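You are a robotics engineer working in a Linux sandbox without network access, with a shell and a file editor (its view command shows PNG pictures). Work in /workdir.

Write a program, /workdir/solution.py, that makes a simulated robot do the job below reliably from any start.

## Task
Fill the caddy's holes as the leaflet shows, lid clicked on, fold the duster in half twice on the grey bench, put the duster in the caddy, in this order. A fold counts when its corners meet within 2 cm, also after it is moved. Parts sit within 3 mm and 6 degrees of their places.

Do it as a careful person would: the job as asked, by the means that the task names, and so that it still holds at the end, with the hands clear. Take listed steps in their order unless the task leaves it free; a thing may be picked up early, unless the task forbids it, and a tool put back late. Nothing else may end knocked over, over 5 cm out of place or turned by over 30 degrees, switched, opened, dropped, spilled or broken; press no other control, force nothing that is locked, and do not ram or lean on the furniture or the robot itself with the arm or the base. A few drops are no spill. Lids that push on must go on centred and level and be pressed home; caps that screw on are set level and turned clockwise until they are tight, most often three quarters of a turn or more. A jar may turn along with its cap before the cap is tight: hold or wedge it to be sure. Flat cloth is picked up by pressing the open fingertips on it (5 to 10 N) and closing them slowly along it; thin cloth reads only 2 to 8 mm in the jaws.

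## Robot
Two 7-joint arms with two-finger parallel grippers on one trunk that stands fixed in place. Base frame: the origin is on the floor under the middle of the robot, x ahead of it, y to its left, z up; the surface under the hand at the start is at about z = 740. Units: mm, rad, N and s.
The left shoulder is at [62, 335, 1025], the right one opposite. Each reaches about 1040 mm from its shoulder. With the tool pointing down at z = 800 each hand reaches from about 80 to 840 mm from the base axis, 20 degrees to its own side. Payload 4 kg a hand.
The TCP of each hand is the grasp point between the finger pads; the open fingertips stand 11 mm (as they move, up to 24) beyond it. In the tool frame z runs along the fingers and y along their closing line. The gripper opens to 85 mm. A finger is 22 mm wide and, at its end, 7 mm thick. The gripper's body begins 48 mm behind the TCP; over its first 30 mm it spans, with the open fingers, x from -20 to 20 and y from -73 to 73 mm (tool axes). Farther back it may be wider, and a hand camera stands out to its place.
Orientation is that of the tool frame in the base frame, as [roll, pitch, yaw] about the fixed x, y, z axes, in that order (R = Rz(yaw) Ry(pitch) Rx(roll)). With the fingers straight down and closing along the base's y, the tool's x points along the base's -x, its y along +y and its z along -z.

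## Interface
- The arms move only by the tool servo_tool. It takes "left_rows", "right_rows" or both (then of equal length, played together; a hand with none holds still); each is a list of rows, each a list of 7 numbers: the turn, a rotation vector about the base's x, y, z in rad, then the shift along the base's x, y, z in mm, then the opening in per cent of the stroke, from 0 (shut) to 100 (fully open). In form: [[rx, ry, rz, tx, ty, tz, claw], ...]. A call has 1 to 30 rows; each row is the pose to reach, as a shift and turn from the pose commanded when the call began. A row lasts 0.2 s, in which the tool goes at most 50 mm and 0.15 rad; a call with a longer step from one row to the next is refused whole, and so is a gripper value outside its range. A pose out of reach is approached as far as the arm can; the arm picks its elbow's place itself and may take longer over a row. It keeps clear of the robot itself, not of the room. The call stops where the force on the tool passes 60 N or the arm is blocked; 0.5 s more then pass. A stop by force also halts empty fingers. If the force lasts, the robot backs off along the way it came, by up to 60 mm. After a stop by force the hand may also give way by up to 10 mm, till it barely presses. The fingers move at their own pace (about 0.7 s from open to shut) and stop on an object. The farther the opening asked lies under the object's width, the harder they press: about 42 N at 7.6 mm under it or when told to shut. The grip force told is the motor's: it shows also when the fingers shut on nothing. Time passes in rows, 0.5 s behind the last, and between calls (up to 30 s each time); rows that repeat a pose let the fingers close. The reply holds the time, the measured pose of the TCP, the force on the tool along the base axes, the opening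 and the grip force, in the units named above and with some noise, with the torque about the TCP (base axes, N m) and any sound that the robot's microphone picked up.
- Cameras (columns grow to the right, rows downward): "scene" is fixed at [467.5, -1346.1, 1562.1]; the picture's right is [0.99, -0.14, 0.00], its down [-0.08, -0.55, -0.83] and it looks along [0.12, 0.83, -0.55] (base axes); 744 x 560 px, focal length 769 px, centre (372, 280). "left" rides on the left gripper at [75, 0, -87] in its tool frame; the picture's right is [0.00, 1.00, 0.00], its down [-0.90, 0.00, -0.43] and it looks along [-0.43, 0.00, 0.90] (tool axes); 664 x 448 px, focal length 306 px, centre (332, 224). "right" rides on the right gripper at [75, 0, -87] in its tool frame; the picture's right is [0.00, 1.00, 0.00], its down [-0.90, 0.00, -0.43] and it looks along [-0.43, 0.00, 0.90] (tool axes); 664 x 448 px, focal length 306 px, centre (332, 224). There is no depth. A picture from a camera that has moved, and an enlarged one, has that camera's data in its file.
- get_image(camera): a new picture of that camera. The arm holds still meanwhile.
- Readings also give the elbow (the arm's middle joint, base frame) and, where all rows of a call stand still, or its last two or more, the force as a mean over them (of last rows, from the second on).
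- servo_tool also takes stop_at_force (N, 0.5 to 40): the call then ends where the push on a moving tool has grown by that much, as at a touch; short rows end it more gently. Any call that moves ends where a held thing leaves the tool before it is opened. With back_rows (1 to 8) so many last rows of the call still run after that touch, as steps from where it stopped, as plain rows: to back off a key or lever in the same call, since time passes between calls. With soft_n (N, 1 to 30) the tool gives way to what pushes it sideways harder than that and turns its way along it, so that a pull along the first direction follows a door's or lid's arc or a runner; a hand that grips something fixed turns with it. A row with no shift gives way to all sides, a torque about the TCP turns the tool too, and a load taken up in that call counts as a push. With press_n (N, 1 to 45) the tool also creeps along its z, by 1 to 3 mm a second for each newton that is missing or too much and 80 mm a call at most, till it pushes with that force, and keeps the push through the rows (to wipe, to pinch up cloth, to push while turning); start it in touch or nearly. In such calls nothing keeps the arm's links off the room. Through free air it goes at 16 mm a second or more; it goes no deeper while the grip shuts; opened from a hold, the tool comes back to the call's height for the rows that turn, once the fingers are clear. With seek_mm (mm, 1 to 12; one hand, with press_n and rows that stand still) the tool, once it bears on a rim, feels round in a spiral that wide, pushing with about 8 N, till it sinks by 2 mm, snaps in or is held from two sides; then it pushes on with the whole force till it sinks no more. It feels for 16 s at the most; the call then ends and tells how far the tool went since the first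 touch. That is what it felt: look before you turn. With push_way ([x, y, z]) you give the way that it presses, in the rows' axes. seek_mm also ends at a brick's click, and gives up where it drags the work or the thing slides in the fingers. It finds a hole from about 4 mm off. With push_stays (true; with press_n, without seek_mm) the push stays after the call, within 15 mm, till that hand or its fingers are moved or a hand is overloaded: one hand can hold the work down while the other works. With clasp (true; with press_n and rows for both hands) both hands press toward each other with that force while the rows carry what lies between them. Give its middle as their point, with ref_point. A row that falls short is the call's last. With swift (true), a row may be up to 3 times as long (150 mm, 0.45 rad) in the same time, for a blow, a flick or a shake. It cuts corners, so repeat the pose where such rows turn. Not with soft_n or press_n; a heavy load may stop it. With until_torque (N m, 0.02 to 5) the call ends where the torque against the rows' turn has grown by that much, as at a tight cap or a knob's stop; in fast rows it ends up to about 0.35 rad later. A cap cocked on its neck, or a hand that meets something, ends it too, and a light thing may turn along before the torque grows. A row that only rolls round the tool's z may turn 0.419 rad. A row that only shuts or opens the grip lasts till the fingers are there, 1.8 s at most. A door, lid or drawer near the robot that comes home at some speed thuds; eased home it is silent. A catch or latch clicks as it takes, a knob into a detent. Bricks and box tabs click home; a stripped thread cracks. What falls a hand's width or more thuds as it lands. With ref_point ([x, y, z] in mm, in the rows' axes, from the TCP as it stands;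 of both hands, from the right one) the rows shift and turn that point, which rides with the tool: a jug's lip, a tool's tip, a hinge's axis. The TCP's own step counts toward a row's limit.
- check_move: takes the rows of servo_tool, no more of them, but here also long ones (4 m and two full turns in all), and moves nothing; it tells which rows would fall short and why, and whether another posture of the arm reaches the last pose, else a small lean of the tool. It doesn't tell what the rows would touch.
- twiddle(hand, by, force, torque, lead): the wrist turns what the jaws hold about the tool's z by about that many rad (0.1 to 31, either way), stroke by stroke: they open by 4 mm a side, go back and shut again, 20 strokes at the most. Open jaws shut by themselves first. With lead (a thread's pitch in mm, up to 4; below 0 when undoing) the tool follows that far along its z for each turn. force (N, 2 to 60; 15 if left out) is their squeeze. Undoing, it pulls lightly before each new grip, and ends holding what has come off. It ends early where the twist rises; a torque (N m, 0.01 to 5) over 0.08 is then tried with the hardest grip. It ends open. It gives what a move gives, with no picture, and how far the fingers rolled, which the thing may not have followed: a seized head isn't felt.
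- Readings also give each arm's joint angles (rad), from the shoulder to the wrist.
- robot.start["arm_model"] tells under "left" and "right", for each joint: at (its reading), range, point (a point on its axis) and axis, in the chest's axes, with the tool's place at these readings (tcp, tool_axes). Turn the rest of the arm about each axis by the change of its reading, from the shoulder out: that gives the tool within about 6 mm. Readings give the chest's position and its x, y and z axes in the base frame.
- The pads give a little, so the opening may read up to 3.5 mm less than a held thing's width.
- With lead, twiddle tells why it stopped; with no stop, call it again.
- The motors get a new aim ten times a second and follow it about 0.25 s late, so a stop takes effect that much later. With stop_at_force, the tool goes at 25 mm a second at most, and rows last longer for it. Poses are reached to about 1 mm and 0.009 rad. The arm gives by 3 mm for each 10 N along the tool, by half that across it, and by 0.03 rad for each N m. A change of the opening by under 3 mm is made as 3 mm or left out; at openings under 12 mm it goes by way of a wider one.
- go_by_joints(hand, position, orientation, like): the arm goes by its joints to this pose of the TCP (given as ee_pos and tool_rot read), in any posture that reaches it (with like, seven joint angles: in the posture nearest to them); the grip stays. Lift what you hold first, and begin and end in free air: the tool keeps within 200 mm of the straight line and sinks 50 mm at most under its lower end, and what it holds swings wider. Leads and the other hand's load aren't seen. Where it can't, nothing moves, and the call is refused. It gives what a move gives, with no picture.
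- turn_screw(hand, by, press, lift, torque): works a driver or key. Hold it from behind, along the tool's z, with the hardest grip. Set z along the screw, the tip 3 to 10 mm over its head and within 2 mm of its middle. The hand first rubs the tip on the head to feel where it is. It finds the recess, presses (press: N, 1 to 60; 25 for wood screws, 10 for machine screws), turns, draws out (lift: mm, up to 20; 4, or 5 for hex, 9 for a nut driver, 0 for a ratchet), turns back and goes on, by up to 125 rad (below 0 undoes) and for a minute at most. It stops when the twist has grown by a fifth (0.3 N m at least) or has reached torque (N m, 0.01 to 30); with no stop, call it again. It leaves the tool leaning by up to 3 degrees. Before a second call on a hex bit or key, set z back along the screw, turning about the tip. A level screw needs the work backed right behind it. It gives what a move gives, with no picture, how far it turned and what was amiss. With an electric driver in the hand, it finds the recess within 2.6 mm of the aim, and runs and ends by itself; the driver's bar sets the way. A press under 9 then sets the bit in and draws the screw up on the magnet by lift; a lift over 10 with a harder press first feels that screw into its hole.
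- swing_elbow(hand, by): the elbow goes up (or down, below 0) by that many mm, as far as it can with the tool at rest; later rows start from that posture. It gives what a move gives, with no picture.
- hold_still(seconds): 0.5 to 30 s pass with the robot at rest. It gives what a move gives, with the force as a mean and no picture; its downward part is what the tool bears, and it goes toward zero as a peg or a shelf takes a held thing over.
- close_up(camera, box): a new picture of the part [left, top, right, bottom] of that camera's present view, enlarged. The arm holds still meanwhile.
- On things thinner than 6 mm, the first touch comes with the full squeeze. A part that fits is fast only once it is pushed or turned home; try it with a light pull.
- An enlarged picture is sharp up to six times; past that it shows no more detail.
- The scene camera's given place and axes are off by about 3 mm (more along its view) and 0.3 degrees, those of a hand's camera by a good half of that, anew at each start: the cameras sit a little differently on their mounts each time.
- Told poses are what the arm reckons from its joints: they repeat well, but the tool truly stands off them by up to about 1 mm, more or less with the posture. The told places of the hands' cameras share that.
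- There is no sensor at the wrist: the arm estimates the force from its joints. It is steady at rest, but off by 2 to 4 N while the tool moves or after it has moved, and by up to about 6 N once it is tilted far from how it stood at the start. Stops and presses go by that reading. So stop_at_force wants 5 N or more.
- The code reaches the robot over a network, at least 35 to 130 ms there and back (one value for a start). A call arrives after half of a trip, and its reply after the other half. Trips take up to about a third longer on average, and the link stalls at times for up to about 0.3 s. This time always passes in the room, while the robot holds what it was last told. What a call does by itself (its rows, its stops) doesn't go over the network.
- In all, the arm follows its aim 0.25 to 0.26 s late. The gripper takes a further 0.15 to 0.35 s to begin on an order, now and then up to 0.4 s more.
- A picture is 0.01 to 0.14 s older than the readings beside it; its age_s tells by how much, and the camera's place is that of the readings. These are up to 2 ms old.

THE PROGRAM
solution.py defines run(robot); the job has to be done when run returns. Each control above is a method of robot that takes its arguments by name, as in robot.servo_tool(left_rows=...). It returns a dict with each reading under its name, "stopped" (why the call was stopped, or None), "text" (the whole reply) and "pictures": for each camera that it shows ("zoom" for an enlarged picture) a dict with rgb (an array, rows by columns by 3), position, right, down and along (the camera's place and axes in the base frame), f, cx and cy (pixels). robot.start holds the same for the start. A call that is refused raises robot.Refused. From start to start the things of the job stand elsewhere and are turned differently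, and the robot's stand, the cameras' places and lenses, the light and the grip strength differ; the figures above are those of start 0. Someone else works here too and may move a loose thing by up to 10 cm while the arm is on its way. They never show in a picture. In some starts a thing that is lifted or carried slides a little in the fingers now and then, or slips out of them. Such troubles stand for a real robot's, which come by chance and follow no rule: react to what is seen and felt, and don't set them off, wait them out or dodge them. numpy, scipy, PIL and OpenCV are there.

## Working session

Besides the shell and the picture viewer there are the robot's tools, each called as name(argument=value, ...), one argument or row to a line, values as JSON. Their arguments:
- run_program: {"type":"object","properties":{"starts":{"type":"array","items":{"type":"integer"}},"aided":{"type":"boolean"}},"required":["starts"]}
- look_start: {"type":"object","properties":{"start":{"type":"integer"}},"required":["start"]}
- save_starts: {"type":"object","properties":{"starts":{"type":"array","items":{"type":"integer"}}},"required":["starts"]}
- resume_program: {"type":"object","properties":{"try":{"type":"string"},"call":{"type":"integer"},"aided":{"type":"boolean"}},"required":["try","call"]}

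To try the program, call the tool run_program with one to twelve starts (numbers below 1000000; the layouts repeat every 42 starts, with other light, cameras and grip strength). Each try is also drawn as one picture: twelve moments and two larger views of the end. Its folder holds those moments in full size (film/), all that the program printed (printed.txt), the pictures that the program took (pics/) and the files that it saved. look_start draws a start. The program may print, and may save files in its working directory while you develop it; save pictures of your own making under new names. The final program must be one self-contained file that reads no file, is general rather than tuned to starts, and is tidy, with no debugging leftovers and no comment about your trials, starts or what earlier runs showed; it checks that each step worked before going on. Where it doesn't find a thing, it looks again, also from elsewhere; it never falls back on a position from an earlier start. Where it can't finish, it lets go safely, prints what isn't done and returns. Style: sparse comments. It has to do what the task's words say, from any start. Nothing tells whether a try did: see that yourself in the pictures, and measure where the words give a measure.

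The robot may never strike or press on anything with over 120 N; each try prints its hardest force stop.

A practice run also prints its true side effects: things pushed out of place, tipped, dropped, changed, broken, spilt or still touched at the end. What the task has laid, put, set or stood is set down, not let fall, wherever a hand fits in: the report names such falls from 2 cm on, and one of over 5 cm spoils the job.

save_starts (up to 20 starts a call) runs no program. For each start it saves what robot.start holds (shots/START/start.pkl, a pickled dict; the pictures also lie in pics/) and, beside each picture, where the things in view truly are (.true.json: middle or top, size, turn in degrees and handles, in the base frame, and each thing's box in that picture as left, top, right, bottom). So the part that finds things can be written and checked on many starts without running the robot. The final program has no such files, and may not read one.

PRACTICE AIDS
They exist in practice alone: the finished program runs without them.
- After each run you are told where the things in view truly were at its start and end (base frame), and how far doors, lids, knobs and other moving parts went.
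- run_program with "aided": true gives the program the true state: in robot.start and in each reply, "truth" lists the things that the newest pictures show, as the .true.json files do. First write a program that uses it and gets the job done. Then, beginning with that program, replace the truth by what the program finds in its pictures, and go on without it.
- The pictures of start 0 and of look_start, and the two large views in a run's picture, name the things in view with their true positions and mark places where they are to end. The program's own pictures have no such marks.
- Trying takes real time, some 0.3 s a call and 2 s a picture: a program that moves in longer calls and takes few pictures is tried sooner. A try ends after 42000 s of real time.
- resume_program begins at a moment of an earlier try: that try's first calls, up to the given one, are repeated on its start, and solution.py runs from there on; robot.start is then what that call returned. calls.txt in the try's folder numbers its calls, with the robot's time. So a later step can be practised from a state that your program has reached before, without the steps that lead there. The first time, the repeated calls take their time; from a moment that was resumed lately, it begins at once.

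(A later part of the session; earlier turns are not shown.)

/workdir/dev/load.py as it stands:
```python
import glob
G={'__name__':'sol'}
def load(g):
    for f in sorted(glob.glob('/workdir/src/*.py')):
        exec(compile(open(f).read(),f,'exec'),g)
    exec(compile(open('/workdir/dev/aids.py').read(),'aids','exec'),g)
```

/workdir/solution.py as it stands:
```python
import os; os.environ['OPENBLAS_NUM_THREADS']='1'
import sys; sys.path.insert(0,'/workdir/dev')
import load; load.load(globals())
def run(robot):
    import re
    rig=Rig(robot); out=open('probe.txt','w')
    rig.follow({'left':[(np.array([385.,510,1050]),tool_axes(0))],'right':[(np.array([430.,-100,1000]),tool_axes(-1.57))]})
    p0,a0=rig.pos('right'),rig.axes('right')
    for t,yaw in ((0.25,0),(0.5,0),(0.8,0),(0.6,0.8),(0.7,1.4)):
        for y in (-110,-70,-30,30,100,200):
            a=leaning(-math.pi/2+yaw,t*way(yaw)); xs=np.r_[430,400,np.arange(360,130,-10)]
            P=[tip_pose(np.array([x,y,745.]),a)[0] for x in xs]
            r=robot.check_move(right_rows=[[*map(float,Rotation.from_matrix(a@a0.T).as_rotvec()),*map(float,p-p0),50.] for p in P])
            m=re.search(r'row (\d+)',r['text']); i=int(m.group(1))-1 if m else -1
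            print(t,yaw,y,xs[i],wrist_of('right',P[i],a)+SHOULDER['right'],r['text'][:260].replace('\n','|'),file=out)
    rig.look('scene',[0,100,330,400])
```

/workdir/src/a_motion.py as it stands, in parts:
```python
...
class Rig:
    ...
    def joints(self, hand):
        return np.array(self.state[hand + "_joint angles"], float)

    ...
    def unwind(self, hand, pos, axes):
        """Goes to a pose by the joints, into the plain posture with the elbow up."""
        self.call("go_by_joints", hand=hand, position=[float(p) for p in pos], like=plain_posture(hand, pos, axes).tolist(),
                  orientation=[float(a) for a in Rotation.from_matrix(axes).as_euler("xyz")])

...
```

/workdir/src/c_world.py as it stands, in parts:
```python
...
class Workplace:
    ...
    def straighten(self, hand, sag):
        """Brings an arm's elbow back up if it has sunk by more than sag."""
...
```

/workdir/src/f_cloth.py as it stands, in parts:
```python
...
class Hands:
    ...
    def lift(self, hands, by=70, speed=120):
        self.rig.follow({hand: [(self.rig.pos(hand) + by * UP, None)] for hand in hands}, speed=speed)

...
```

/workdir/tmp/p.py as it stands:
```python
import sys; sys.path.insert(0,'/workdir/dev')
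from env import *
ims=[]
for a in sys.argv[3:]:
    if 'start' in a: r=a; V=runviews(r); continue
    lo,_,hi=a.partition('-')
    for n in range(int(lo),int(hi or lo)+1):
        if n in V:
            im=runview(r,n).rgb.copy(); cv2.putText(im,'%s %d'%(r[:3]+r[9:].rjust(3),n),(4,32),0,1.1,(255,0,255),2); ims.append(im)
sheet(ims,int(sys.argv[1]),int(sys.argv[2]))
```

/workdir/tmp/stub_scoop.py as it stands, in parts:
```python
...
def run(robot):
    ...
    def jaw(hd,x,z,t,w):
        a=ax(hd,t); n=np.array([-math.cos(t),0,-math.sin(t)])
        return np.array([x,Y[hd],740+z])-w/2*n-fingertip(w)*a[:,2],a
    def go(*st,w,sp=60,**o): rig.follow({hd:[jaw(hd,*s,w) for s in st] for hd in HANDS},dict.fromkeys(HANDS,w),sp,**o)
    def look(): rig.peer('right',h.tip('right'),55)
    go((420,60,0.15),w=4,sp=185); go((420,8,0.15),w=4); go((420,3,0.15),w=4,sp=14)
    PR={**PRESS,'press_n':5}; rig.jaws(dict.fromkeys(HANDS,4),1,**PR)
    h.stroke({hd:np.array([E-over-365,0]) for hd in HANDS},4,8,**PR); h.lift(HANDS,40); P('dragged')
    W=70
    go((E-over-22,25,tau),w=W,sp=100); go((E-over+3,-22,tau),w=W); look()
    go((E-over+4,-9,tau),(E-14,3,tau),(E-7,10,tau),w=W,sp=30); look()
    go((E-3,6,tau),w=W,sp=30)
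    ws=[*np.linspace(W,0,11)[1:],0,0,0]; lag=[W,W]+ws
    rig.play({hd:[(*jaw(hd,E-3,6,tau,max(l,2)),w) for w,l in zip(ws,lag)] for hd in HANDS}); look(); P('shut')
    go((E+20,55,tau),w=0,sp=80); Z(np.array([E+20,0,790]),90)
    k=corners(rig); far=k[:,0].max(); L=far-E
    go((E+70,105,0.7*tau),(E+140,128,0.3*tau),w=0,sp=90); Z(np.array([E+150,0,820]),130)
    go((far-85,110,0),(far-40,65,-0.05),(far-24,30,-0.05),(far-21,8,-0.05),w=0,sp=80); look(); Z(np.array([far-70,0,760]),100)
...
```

```bash
cd /workdir; cut -c1-230 runs/056_start21/probe.txt; python3 tmp/p.py 1 700 056_start21 0-260
```

```text
0.25 0 -110 210 [ 127.3 -110.  1070.5] right hand would fall short: row 18, 20, 21, 22, 23, 24, 25 (row 18: joint 4 at its end (1 is at the shoulder); short by 6.0 mm and 0.0 rad; no clear posture reaches the last pose from here; 
0.25 0 -70 140 [  57.3  -70.  1070.5] every row is in reach
0.25 0 -30 140 [  57.3  -30.  1070.5] every row is in reach
0.25 0 30 170 [  87.3   30.  1070.5] right hand would fall short: row 22, 23, 24, 25 (row 22: the arm would meet the robot's body; short by 8.0 mm and 0.0 rad; another posture of the arm reaches the last pose)
0.25 0 100 190 [ 107.3  100.  1070.5] right hand would fall short: row 20, 21, 22, 23, 24, 25 (row 20: the arm would meet the robot's body; short by 6.0 mm and 0.0 rad; another posture of the arm reaches the last pose)
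0.25 0 200 190 [ 107.3  200.  1070.5] right hand would fall short: row 20, 21, 22, 23, 24, 25 (row 20: the arm would meet the robot's body; short by 9.0 mm and 0.0 rad; another posture of the arm reaches the last pose)
0.5 0 -110 300 [ 139.8 -110.  1041.6] right hand would fall short: row 9, 11, 12, 13, 14, 15, 16, 17, 18, 19, 20, 21, 22, 23, 24, 25 (row 9: joint 4 at its end (1 is at the shoulder); short by 6.0 mm and 0.0 rad; no clear posture 
0.5 0 -70 220 [  59.8  -70.  1041.6] right hand would fall short: row 17, 18, 19, 20, 21, 22, 23, 24, 25 (row 17: the arm would meet the robot's body; short by 5.0 mm and 0.0 rad; no clear posture reaches the last pose from here; 
0.5 0 -30 220 [  59.8  -30.  1041.6] right hand would fall short: row 17, 18, 19, 20, 21, 22, 23, 24, 25 (row 17: the arm would meet the robot's body; short by 5.0 mm and 0.0 rad; no clear posture reaches the last pose from here; 
0.5 0 30 350 [ 189.8   30.  1041.6] right hand would fall short: row 4, 5, 6, 7, 8, 9, 10, 11, 12, 13, 14, 15, 16, 17, 18, 19, 20, 21, 22, 23, 24, 25 (row 4: the arm would meet the robot's body; short by 9.0 mm and 0.0 rad; no cle
0.5 0 100 350 [ 189.8  100.  1041.6] right hand would fall short: row 4, 5, 6, 7, 8, 9, 10, 11, 12, 13, 14, 15, 16, 17, 18, 19, 20, 21, 22, 23, 24, 25 (row 4: the arm would meet the robot's body; short by 6.0 mm and 0.0 rad; no cl
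0.5 0 200 330 [ 169.8  200.  1041.6] right hand would fall short: row 6, 7, 8, 9, 10, 11, 12, 13, 14, 15, 16, 17, 18, 19, 20, 21, 22, 23, 24, 25 (row 6: the arm would meet the robot's body; short by 6.0 mm and 0.0 rad; no clear po
0.8 0 -110 350 [ 110.3 -110.   982.8] right hand would fall short: row 4, 5, 6, 7, 8, 9, 10, 11, 12, 13, 14, 15, 16, 17, 18, 19, 20, 21, 22, 23, 24, 25 (row 4: joint 4, 6 at its end (1 is at the shoulder); short by 11.0 mm and 0.0
0.8 0 -70 280 [ 40.3 -70.  982.8] right hand would fall short: row 11, 13, 14, 15, 16, 17, 18, 19, 20, 21, 22, 23, 24, 25 (row 11: the arm would meet the robot's body; short by 10.0 mm and 0.0 rad; no clear posture reaches the las
0.8 0 -30 350 [110.3 -30.  982.8] right hand would fall short: row 4, 13, 14, 15, 16, 17, 18, 19, 20, 21, 22, 23, 24, 25 (row 4: the arm would meet the robot's body; short by 10.0 mm and 0.0 rad; no clear posture reaches the last 
0.8 0 30 430 [190.3  30.  982.8] right hand would fall short: row 1, 2, 3, 4, 5, 6, 7, 8, 9, 10, 11, 12, 13, 14, 15, 16, 17, 18, 19, 20, 21, 22, 23, 24, 25 (row 1: the arm would meet the robot's body; short by 52.0 mm and 0.157 ra
0.8 0 100 430 [190.3 100.  982.8] right hand would fall short: row 1, 2, 3, 4, 5, 6, 7, 8, 9, 10, 11, 12, 13, 14, 15, 16, 17, 18, 19, 20, 21, 22, 23, 24, 25 (row 1: the arm would meet the robot's body; short by 61.0 mm and 0.157 r
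0.8 0 200 430 [190.3 200.  982.8] right hand would fall short: row 1, 2, 3, 4, 5, 6, 7, 8, 9, 10, 11, 12, 13, 14, 15, 16, 17, 18, 19, 20, 21, 22, 23, 24, 25 (row 1: the arm would meet the robot's body; short by 64.0 mm and 0.14 ra
0.6 0.8 -110 400 [ 268.6 -245.3 1024.7] right hand would fall short: row 2, 3, 4, 5, 6, 7, 8, 9, 10, 11, 12, 13, 14, 15, 16, 17, 18, 19, 20, 21, 22, 23, 24, 25 (row 2: joint 4 at its end (1 is at the shoulder); short by 18.0 mm an
0.6 0.8 -70 360 [ 228.6 -205.3 1024.7] right hand would fall short: row 3, 4, 5, 6, 7, 8, 9, 10, 11, 12, 13, 14, 15, 16, 17, 18, 19, 20, 21, 22, 23, 24, 25 (row 3: joint 4 at its end (1 is at the shoulder); short by 38.0 mm and 0.
0.6 0.8 -30 360 [ 228.6 -165.3 1024.7] right hand would fall short: row 3, 4, 5, 6, 7, 8, 9, 10, 11, 12, 13, 14, 15, 16, 17, 18, 19, 20, 21, 22, 23, 24, 25 (row 3: joint 4 at its end (1 is at the shoulder); short by 8.0 mm and 0.0
0.6 0.8 30 260 [ 128.6 -105.3 1024.7] right hand would fall short: row 13, 15, 16, 17, 18, 19, 20, 21, 22, 23, 24, 25 (row 13: joint 4 at its end (1 is at the shoulder); short by 5.0 mm and 0.0 rad; no clear posture reaches the la
0.6 0.8 100 210 [  78.6  -35.3 1024.7] right hand would fall short: row 18, 19, 20, 21, 22, 23, 24, 25 (row 18: the arm would meet the robot's body; short by 4.0 mm and 0.0 rad; no clear posture reaches the last pose from here; it
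0.6 0.8 200 210 [  78.6   64.7 1024.7] right hand would fall short: row 18, 19, 20, 21, 22, 23, 24, 25 (row 18: the arm would meet the robot's body; short by 7.0 mm and 0.0 rad; no clear posture reaches the last pose from here; it
0.7 1.4 -110 320 [ 283.4 -322.1 1005.1] right hand would fall short: row 7, 8, 9, 10, 11, 12, 13, 14, 15, 16, 17, 18, 19, 20, 21, 22, 23, 24, 25 (row 7: joint 4 at its end (1 is at the shoulder); short by 12.0 mm and 0.0 rad; no c
0.7 1.4 -70 320 [ 283.4 -282.1 1005.1] right hand would fall short: row 7, 8, 9, 10, 11, 12, 13, 14, 15, 16, 17, 18, 19, 20, 21, 22, 23, 24, 25 (row 7: joint 4 at its end (1 is at the shoulder); short by 8.0 mm and 0.0 rad; no cle
0.7 1.4 -30 310 [ 273.4 -242.1 1005.1] right hand would fall short: row 8, 9, 10, 11, 12, 13, 14, 15, 16, 17, 18, 19, 20, 21, 22, 23, 24, 25 (row 8: joint 4 at its end (1 is at the shoulder); short by 6.0 mm and 0.0 rad; no clear 
0.7 1.4 30 270 [ 233.4 -182.1 1005.1] right hand would fall short: row 12, 13, 14, 15, 16, 17, 18, 19, 20, 21, 22, 23, 24, 25 (row 12: joint 4 at its end (1 is at the shoulder); short by 10.0 mm and 0.0 rad; no clear posture reach
0.7 1.4 100 180 [ 143.4 -112.1 1005.1] right hand would fall short: row 21, 22, 23, 24, 25 (row 21: joint 4 at its end (1 is at the shoulder); short by 7.0 mm and 0.0 rad; no clear posture reaches the last pose from here; it does 
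0.7 1.4 200 180 [ 143.4  -12.1 1005.1] right hand would fall short: row 21, 22, 23, 24, 25 (row 21: the arm would meet the robot's body; short by 5.0 mm and 0.0 rad; no clear posture reaches the last pose from here; it does with t
```

View /workdir/tmp/a.png

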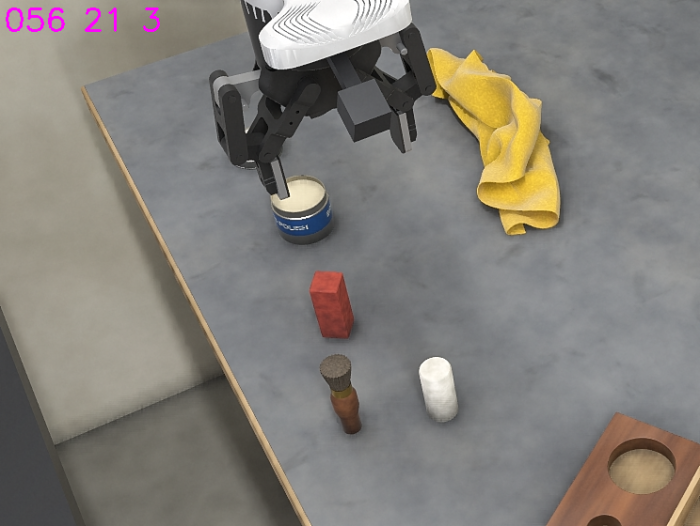

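```bash
cd /workdir; echo 0 > tmp/exp; python3 - <<'EOF'
s=open('tmp/stub_scoop.py').read()
s=s.replace("    go((E-over-22,25,tau),w=W,sp=100);","    for st in ((E+20,45,0.3),(E+20,45,tau),(E-over-22,25,tau)):\n        [place.straighten(hd,2) for hd in HANDS]; go(st,w=W,sp=100)\n    [place.straighten(hd,2) for hd in HANDS]; print(rig.joints('right'));")
open('solution.py','w').write(s)
EOF
```

```text
(no output)
```

resume_program(
  try="044_start21",
  call=207,
  aided=true,
)

```text
start 21: the program ran to its end; ended at 441 s after 36 calls; force stops 0; side effects: none; picture: runs/057_start21/film.png
truly, at the start (base frame, mm): wooden caddy middle [560.0, -427.0, 757.0], turned -147.0 degrees; blue polish can middle [440.0, 119.0, 761.0], turned -165.0 degrees; white lime stick middle [455.0, -145.0, 768.0], turned 70.0 degrees; red rouge bar middle [416.0, -15.0, 771.0], turned 55.0 degrees; dabbing brush middle [384.0, -122.0, 781.0], turned -94.0 degrees; can lid middle [436.0, 245.0, 745.0], turned -158.0 degrees; duster middle [651.0, 141.0, 760.0], its own corners [[682.0, 242.0, 741.0], [663.0, 145.0, 741.0], [612.0, 3.0, 741.0], [648.0, 116.0, 756.0]], 19% lying open; grey bench top [675.0, -180.0, 740.0], turned -90.0 degrees; caddy top [583.0, -462.0, 746.0], turned -147.0 degrees
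truly, at the end (base frame, mm): wooden caddy middle [560.0, -427.0, 757.0], turned -147.0 degrees; blue polish can middle [561.0, -292.0, 767.0], turned 139.0 degrees; white lime stick middle [505.0, -328.0, 774.0], turned 73.0 degrees; red rouge bar middle [463.0, -357.0, 777.0], turned 33.0 degrees; dabbing brush middle [423.0, -382.0, 788.0], turned -91.0 degrees; can lid middle [561.0, -292.0, 786.0], turned -169.0 degrees; duster middle [450.0, 14.0, 741.0], its own corners [[293.0, -56.0, 735.0], [605.0, -62.0, 741.0], [611.0, -56.0, 741.0], [296.0, -56.0, 735.0]], 51% lying open; grey bench top [675.0, -180.0, 740.0], turned -90.0 degrees; caddy top [583.0, -463.0, 746.0], turned -147.0 degrees; leaflet middle [883.0, -241.0, 873.0], turned -98.0 degrees
dragged 3.9 3.9 [[293,-56,735],[605,-62,741],[611,-56,741],[296,-56,735]]
[ 1.7  0.7  0.8  2.3  0.   0.1 -2.8]
shut 0.0 0.0 [[293,-56,735],[605,-62,741],[611,-56,741],[296,-56,735]]
z 0.0 0.0 [[293,-56,735],[605,-62,741],[611,-56,741],[296,-56,735]]
z 0.0 0.0 [[293,-56,735],[605,-62,741],[611,-56,741],[296,-56,735]]
z 0.0 0.0 [[293,-56,735],[605,-62,741],[611,-56,741],[296,-56,735]]
z 29.6 29.6 [[293,-56,735],[605,-62,741],[611,-56,741],[296,-56,735]]
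```

```bash
cd /workdir; cut -c1-200 runs/057_start21/notes.txt; python3 tmp/p.py 4 480 057_start21 208-260
```

```text
[207 t379] restored /workdir/runs/044_start21/cp_once.pkl
[221 t409]   >> right hand out of reach, approached as far as the arm can: row 1
[222 t411]   >> right hand out of reach, approached as far as the arm can: row 3 (row 3: the arm would meet the robot's body; short by 18.0 mm and 0.0 rad)
[224 t415]   >> right hand out of reach, approached as far as the arm can: row 1
[225 t416]   >> right hand out of reach, approached as far as the arm can: row 1 (row 1: the arm would meet the robot's body; short by 3.0 mm and 0.0 rad)
[227 t417]   >> right hand out of reach, approached as far as the arm can: row 1 (row 1: the arm would meet the robot's body; short by 4.0 mm and 0.0 rad)
[243 t441] CHECKPOINT twice
```

View /workdir/tmp/a.png

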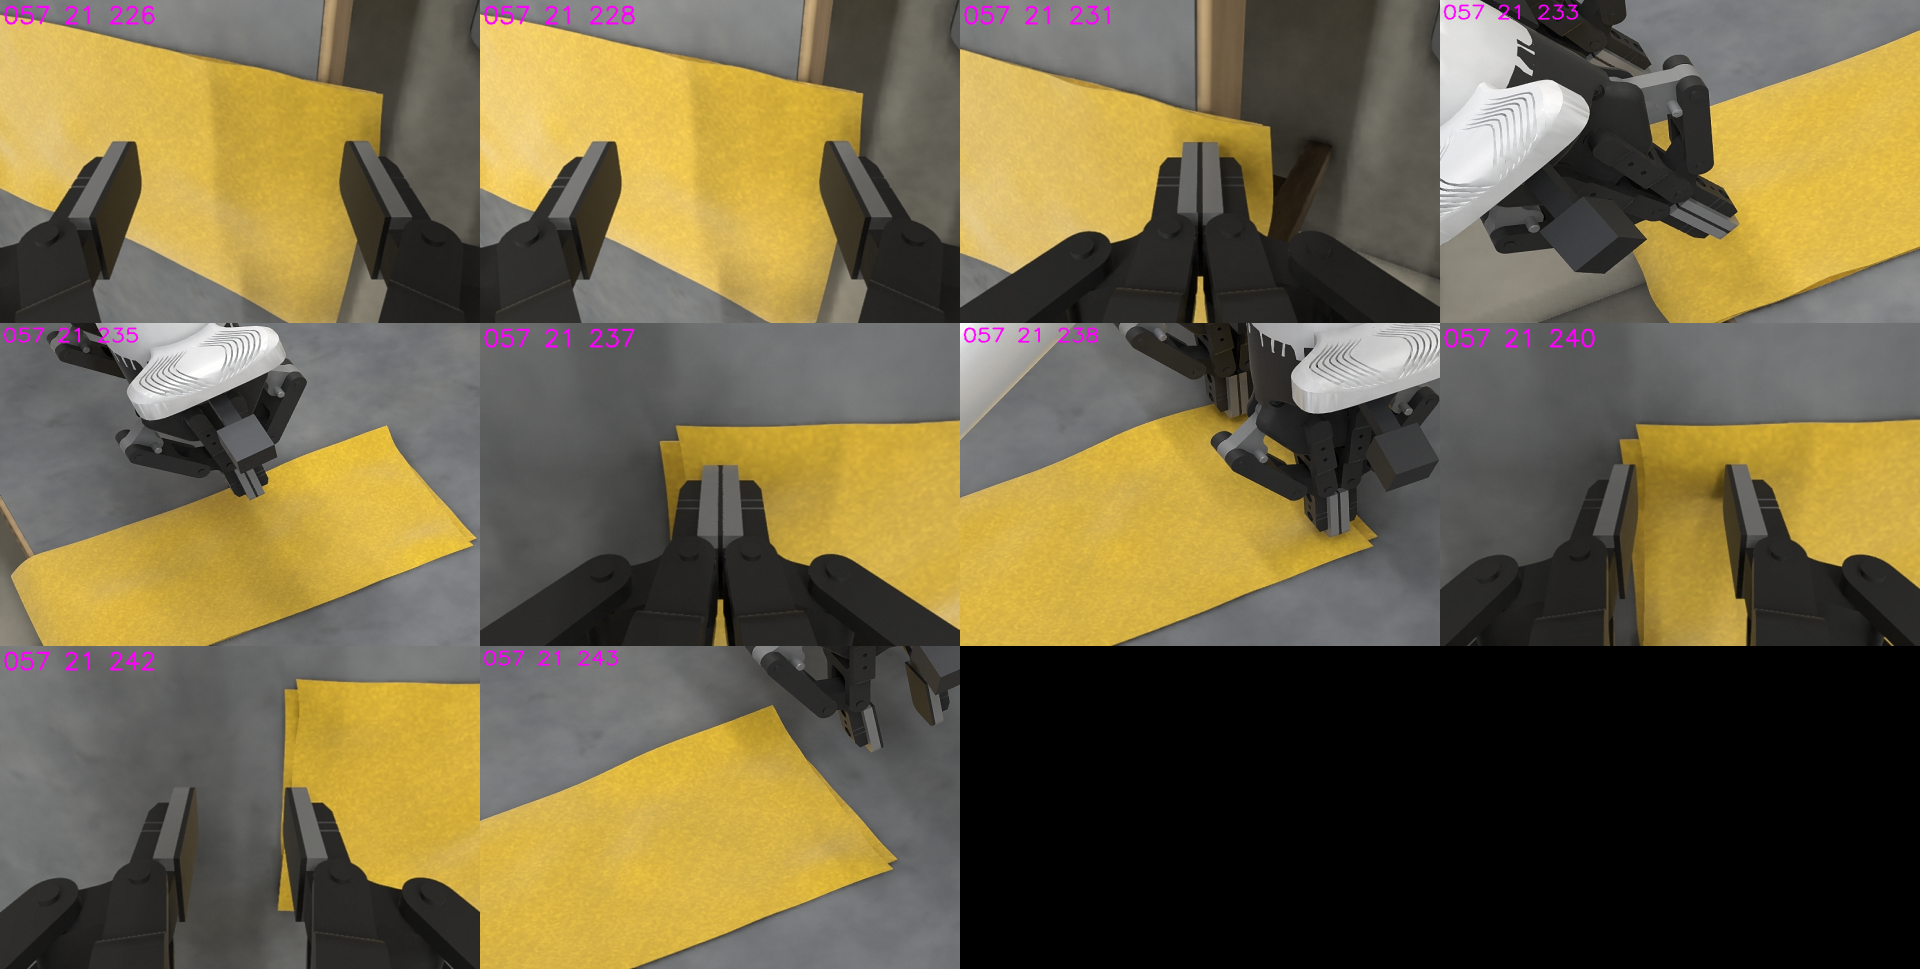

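```bash
cd /workdir; sed 's/C\[\[.*\]\]//' runs/057_start21/trace.txt | sed -n 1,18p | cut -c1-420
```

```text
208 t387.4 (9s) servo_tool {'left_rows': 19, 'right_rows': 19} l [418.8  82.2 825.3] hd90 lean[9. 0.] w4.7 F[0.2 1.3 0. ] J[ 0.9  0.5  0.3  2.  -0.1  0.5 -2.1] r [418.  -42.5 824.3] hd-90 lean[ 9. -0.] w4.7 F[ 2.1 -1.9  2. ] J[ 1.   0.6  0.4  1.9 -0.2  0.6 -2.1]   
209 t389.8 (10s) servo_tool {'left_rows': 5, 'right_rows': 5} l [417.6  82.  772.6] hd90 lean[ 9. -0.] w4.7 F[ 0.1 -0.2  0.3] J[ 0.8  0.7  0.2  2.  -0.1  0.3 -2.1] r [417.9 -40.7 773.3] hd-90 lean[9. 0.] w4.7 F[ 2.7 -2.   1.3] J[ 1.   0.7  0.3  1.9 -0.2  0.4 -2.1]   
210 t391.0 (12s) servo_tool {'left_rows': 3, 'right_rows': 3} l [418.5  82.1 767.1] hd90 lean[ 9. -0.] w4.7 F[-0.6 -0.3  0. ] J[ 0.8  0.7  0.2  2.  -0.1  0.3 -2.1] r [418.8 -42.1 767.1] hd-90 lean[ 8. -0.] w4.7 F[ 3.1 -1.9  1.7] J[ 0.9  0.7  0.3  1.9 -0.2  0.4 -2.1]   
211 t392.2 (15s) servo_tool {'left_rows': 3, 'right_rows': 3, 'press_n': 5, 'push_way': [0, 0, -1]} l [419.1  81.4 766.4] hd90 lean[9. 0.] w4.7 F[0.1 2.  6.2] J[ 0.8  0.7  0.2  2.  -0.1  0.3 -2.1] r [418.8 -41.9 766.7] hd-90 lean[ 8. -0.] w4.4 F[ 2.5 -2.4  5.4] J[ 0.9  0.7  0.3  1.9 -0.2  0.4 -2.1]   
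212 t395.2 (23s) servo_tool {'left_rows': 9, 'right_rows': 9, 'press_n': 5, 'push_way': [0, 0, -1]} l [345.5  81.5 765.6] hd90 lean[ 9. -0.] w3.9 F[2.6 1.8 6.7] J[ 1.   0.6  0.3  2.2 -0.2  0.2 -2.2] r [345.3 -41.7 766. ] hd-90 lean[9. 0.] w3.9 F[ 3.1 -2.2  4.4] J[ 1.1  0.7  0.3  2.1 -0.3  0.3 -2.2]   
213 t396.3 (25s) servo_tool {'left_rows': 2, 'right_rows': 2} l [344.5  82.1 803.1] hd90 lean[9. 0.] w3.9 F[ 0.3 -0.8 -1.2] J[ 1.   0.5  0.3  2.2 -0.2  0.4 -2.2] r [344.8 -42.4 804.7] hd-90 lean[ 8. -0.] w3.9 F[ 2.6 -3.7 -0.7] J[ 1.2  0.6  0.4  2.1 -0.2  0.4 -2.2]   
214 t397.2 (26s) swing_elbow {'hand': 'left', 'by': 2.0228843074967244} l [344.7  82.1 803.1] hd90 lean[9. 0.] w3.9 F[ 0.7 -1.4 -0.4] J[ 1.   0.5  0.3  2.2 -0.2  0.4 -2.2]   
215 t398.3 (26s) swing_elbow {'hand': 'right', 'by': 4.077101660639755} r [344.9 -42.3 804.4] hd-90 lean[ 8. -0.] w3.9 F[ 2.7 -3.8 -0.7] J[ 1.2  0.6  0.4  2.1 -0.2  0.4 -2.2]   
216 t399.8 (27s) servo_tool {'left_rows': 2, 'right_rows': 2} l [364.   82.1 811.3] hd90 lean[17.  0.] w69.9 F[-0.7  0.   0.4] J[ 1.2  0.5  0.5  2.2 -0.1  0.2 -2.3] r [363.8 -42.5 810. ] hd-90 lean[17. -0.] w69.7 F[ 1.4 -3.2  1.3] J[ 1.3  0.6  0.5  2.1 -0.2  0.3 -2.3]   
217 t400.9 (28s) swing_elbow {'hand': 'left', 'by': 5.797338760952016} l [364.   82.1 811.3] hd90 lean[17.  0.] w69.9 F[ 0.1  0.1 -0.1] J[ 1.2  0.5  0.5  2.2 -0.   0.2 -2.4]   
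218 t402.3 (28s) swing_elbow {'hand': 'right', 'by': 8.855932340048184} r [363.5 -42.1 810.8] hd-90 lean[17. -0.] w69.7 F[ 1.  -3.2  0.4] J[ 1.2  0.6  0.4  2.1  0.1  0.3 -2.5]   
219 t403.4 (29s) servo_tool {'left_rows': 2, 'right_rows': 2} l [357.8  82.2 815.5] hd90 lean[28. -0.] w69.9 F[ 0.2 -1.4  1.1] J[ 1.6  0.6  0.8  2.4 -0.  -0.  -2.5] r [357.9 -42.1 815.8] hd-90 lean[29.  0.] w69.9 F[ 2.  -1.9 -0.3] J[ 1.6  0.6  0.7  2.3  0.1  0.1 -2.7]   
220 t407.8 (31s) swing_elbow {'hand': 'left', 'by': 20.702488289013672} l [357.9  82.1 815.5] hd90 lean[28. -0.] w69.9 F[ 0.4 -1.3  0.9] J[ 1.6  0.6  0.8  2.4 -0.1 -0.  -2.5]   
221 t408.8 (31s) swing_elbow {'hand': 'right', 'by': 22.827580623491485} r [358.  -42.  815.7] hd-90 lean[29.  0.] w69.7 F[ 1.8 -1.9 -0.3] J[ 1.6  0.6  0.7  2.3  0.1  0.1 -2.7]   right hand out of reach, approached as far as the arm can: row 1
222 t411.2 (33s) servo_tool {'left_rows': 4, 'right_rows': 4} l [304.2  82.2 799.9] hd90 lean[29. -0.] w69.9 F[-0.1  0.7  0.5] J[ 1.7  0.7  0.7  2.5 -0.6 -0.1 -2.1] r [323.2 -42.1 804.8] hd-90 lean[29. -0.] w69.7 F[ 3.5 -1.7  0.7] J[ 1.7  0.7  0.8  2.3  0.   0.1 -2.8]   right hand out of reach, approached as far as the arm can: row 3 (row 3: the arm would meet the robot's body; short by 18.0 mm and 0.0 rad)
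223 t413.6 (34s) swing_elbow {'hand': 'left', 'by': 22.202937050527908} l [304.9  81.7 800.1] hd90 lean[29. -0.] w69.9 F[ 1.5 -0.8  0.3] J[ 1.5  0.6  0.4  2.5 -1.3 -0.2 -1.4]   
224 t414.8 (34s) swing_elbow {'hand': 'right', 'by': 26.11864784720092} r [323.3 -42.  804.9] hd-90 lean[29.  0.] w69.7 F[ 3.3 -1.7  0.7] J[ 1.7  0.7  0.8  2.3  0.   0.1 -2.8]   right hand out of reach, approached as far as the arm can: row 1
225 t415.6 (35s) servo_tool {'left_rows': 5, 'right_rows': 5} l [306.7  81.9 792.2] hd90 lean[29.  0.] w69.9 F[ 0.4 -1.9  0.3] J[ 1.5  0.6  0.4  2.5 -1.3 -0.3 -1.5] r [322.1 -42.4 799.6] hd-90 lean[29. -0.] w69.7 F[ 1.6 -1.5  2.2] J[ 1.7  0.7  0.8  2.3  0.   0.1 -2.8]   right hand out of reach, approached as far as the arm can: row 1 (row 1: the arm would meet the robot's body; short by 3.0 mm and 0.0 rad)
```

```bash
cd /workdir; echo 0 > tmp/exp; python3 - <<'EOF'
s=open('tmp/stub_scoop.py').read()
s=s.replace("    go((E-over-22,25,tau),w=W,sp=100);","    h.lift(HANDS,40); [rig.unwind(hd,*jaw(hd,E-over-22,65,tau,W)) for hd in HANDS]\n    go((E-over-22,25,tau),w=W,sp=100); print(rig.joints('right'));")
open('solution.py','w').write(s); open('tmp/stub_scoop.py','w').write(s)
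EOF
```

```text
(no output)
```

resume_program(
  try="044_start21",
  call=207,
  aided=true,
)

```text
start 21: the program ran to its end; ended at 448 s after 29 calls; force stops 0; side effects: none; picture: runs/058_start21/film.png
truly, at the start (base frame, mm): wooden caddy middle [560.0, -427.0, 757.0], turned -147.0 degrees; blue polish can middle [440.0, 119.0, 761.0], turned -165.0 degrees; white lime stick middle [455.0, -145.0, 768.0], turned 70.0 degrees; red rouge bar middle [416.0, -15.0, 771.0], turned 55.0 degrees; dabbing brush middle [384.0, -122.0, 781.0], turned -94.0 degrees; can lid middle [436.0, 245.0, 745.0], turned -158.0 degrees; duster middle [651.0, 141.0, 760.0], its own corners [[682.0, 242.0, 741.0], [663.0, 145.0, 741.0], [612.0, 3.0, 741.0], [648.0, 116.0, 756.0]], 19% lying open; grey bench top [675.0, -180.0, 740.0], turned -90.0 degrees; caddy top [583.0, -462.0, 746.0], turned -147.0 degrees
truly, at the end (base frame, mm): wooden caddy middle [560.0, -427.0, 757.0], turned -147.0 degrees; blue polish can middle [561.0, -292.0, 767.0], turned 139.0 degrees; white lime stick middle [505.0, -328.0, 774.0], turned 73.0 degrees; red rouge bar middle [463.0, -357.0, 777.0], turned 33.0 degrees; dabbing brush middle [423.0, -382.0, 788.0], turned -91.0 degrees; can lid middle [561.0, -292.0, 786.0], turned -169.0 degrees; duster middle [499.0, 9.0, 744.0], its own corners [[553.0, -43.0, 743.0], [597.0, -71.0, 741.0], [603.0, -66.0, 741.0], [518.0, -26.0, 743.0]], 32% lying open; grey bench top [675.0, -180.0, 740.0], turned -90.0 degrees; caddy top [583.0, -463.0, 746.0], turned -147.0 degrees; leaflet middle [883.0, -241.0, 873.0], turned -98.0 degrees
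dragged 3.6 4.7 [[293,-56,735],[604,-65,741],[609,-59,741],[295,-56,735]]
[1.3 0.6 0.  2.3 1.5 0.5 2. ]
shut 2.1 3.1 [[302,-49,770],[599,-69,741],[605,-64,741],[304,-49,764]]
z 1.6 2.1 [[322,-50,815],[597,-72,741],[602,-66,741],[325,-50,809]]
z 1.6 2.1 [[452,-48,892],[597,-71,741],[603,-66,741],[453,-48,886]]
z 1.6 2.1 [[475,-48,885],[597,-71,741],[603,-66,741],[475,-48,879]]
z 30.4 29.9 [[553,-43,743],[597,-71,741],[603,-66,741],[518,-26,743]]
```

```bash
cd /workdir; cut -c1-200 runs/058_start21/notes.txt; python3 tmp/p.py 4 480 058_start21 208-260
```

```text
[207 t379] restored /workdir/runs/044_start21/cp_once.pkl
[229 t443]   >> left hand out of reach, approached as far as the arm can: row 3 (row 3: joint 6, 7 at its end (1 is at the shoulder); short by 19.0 mm and 0.035 rad) | right hand out of reach, approac
[234 t447]   >> left hand out of reach, approached as far as the arm can: row 1 (row 1: joint 6, 7 at its end (1 is at the shoulder); short by 5.0 mm and 0.0 rad)
[236 t447] CHECKPOINT twice
```

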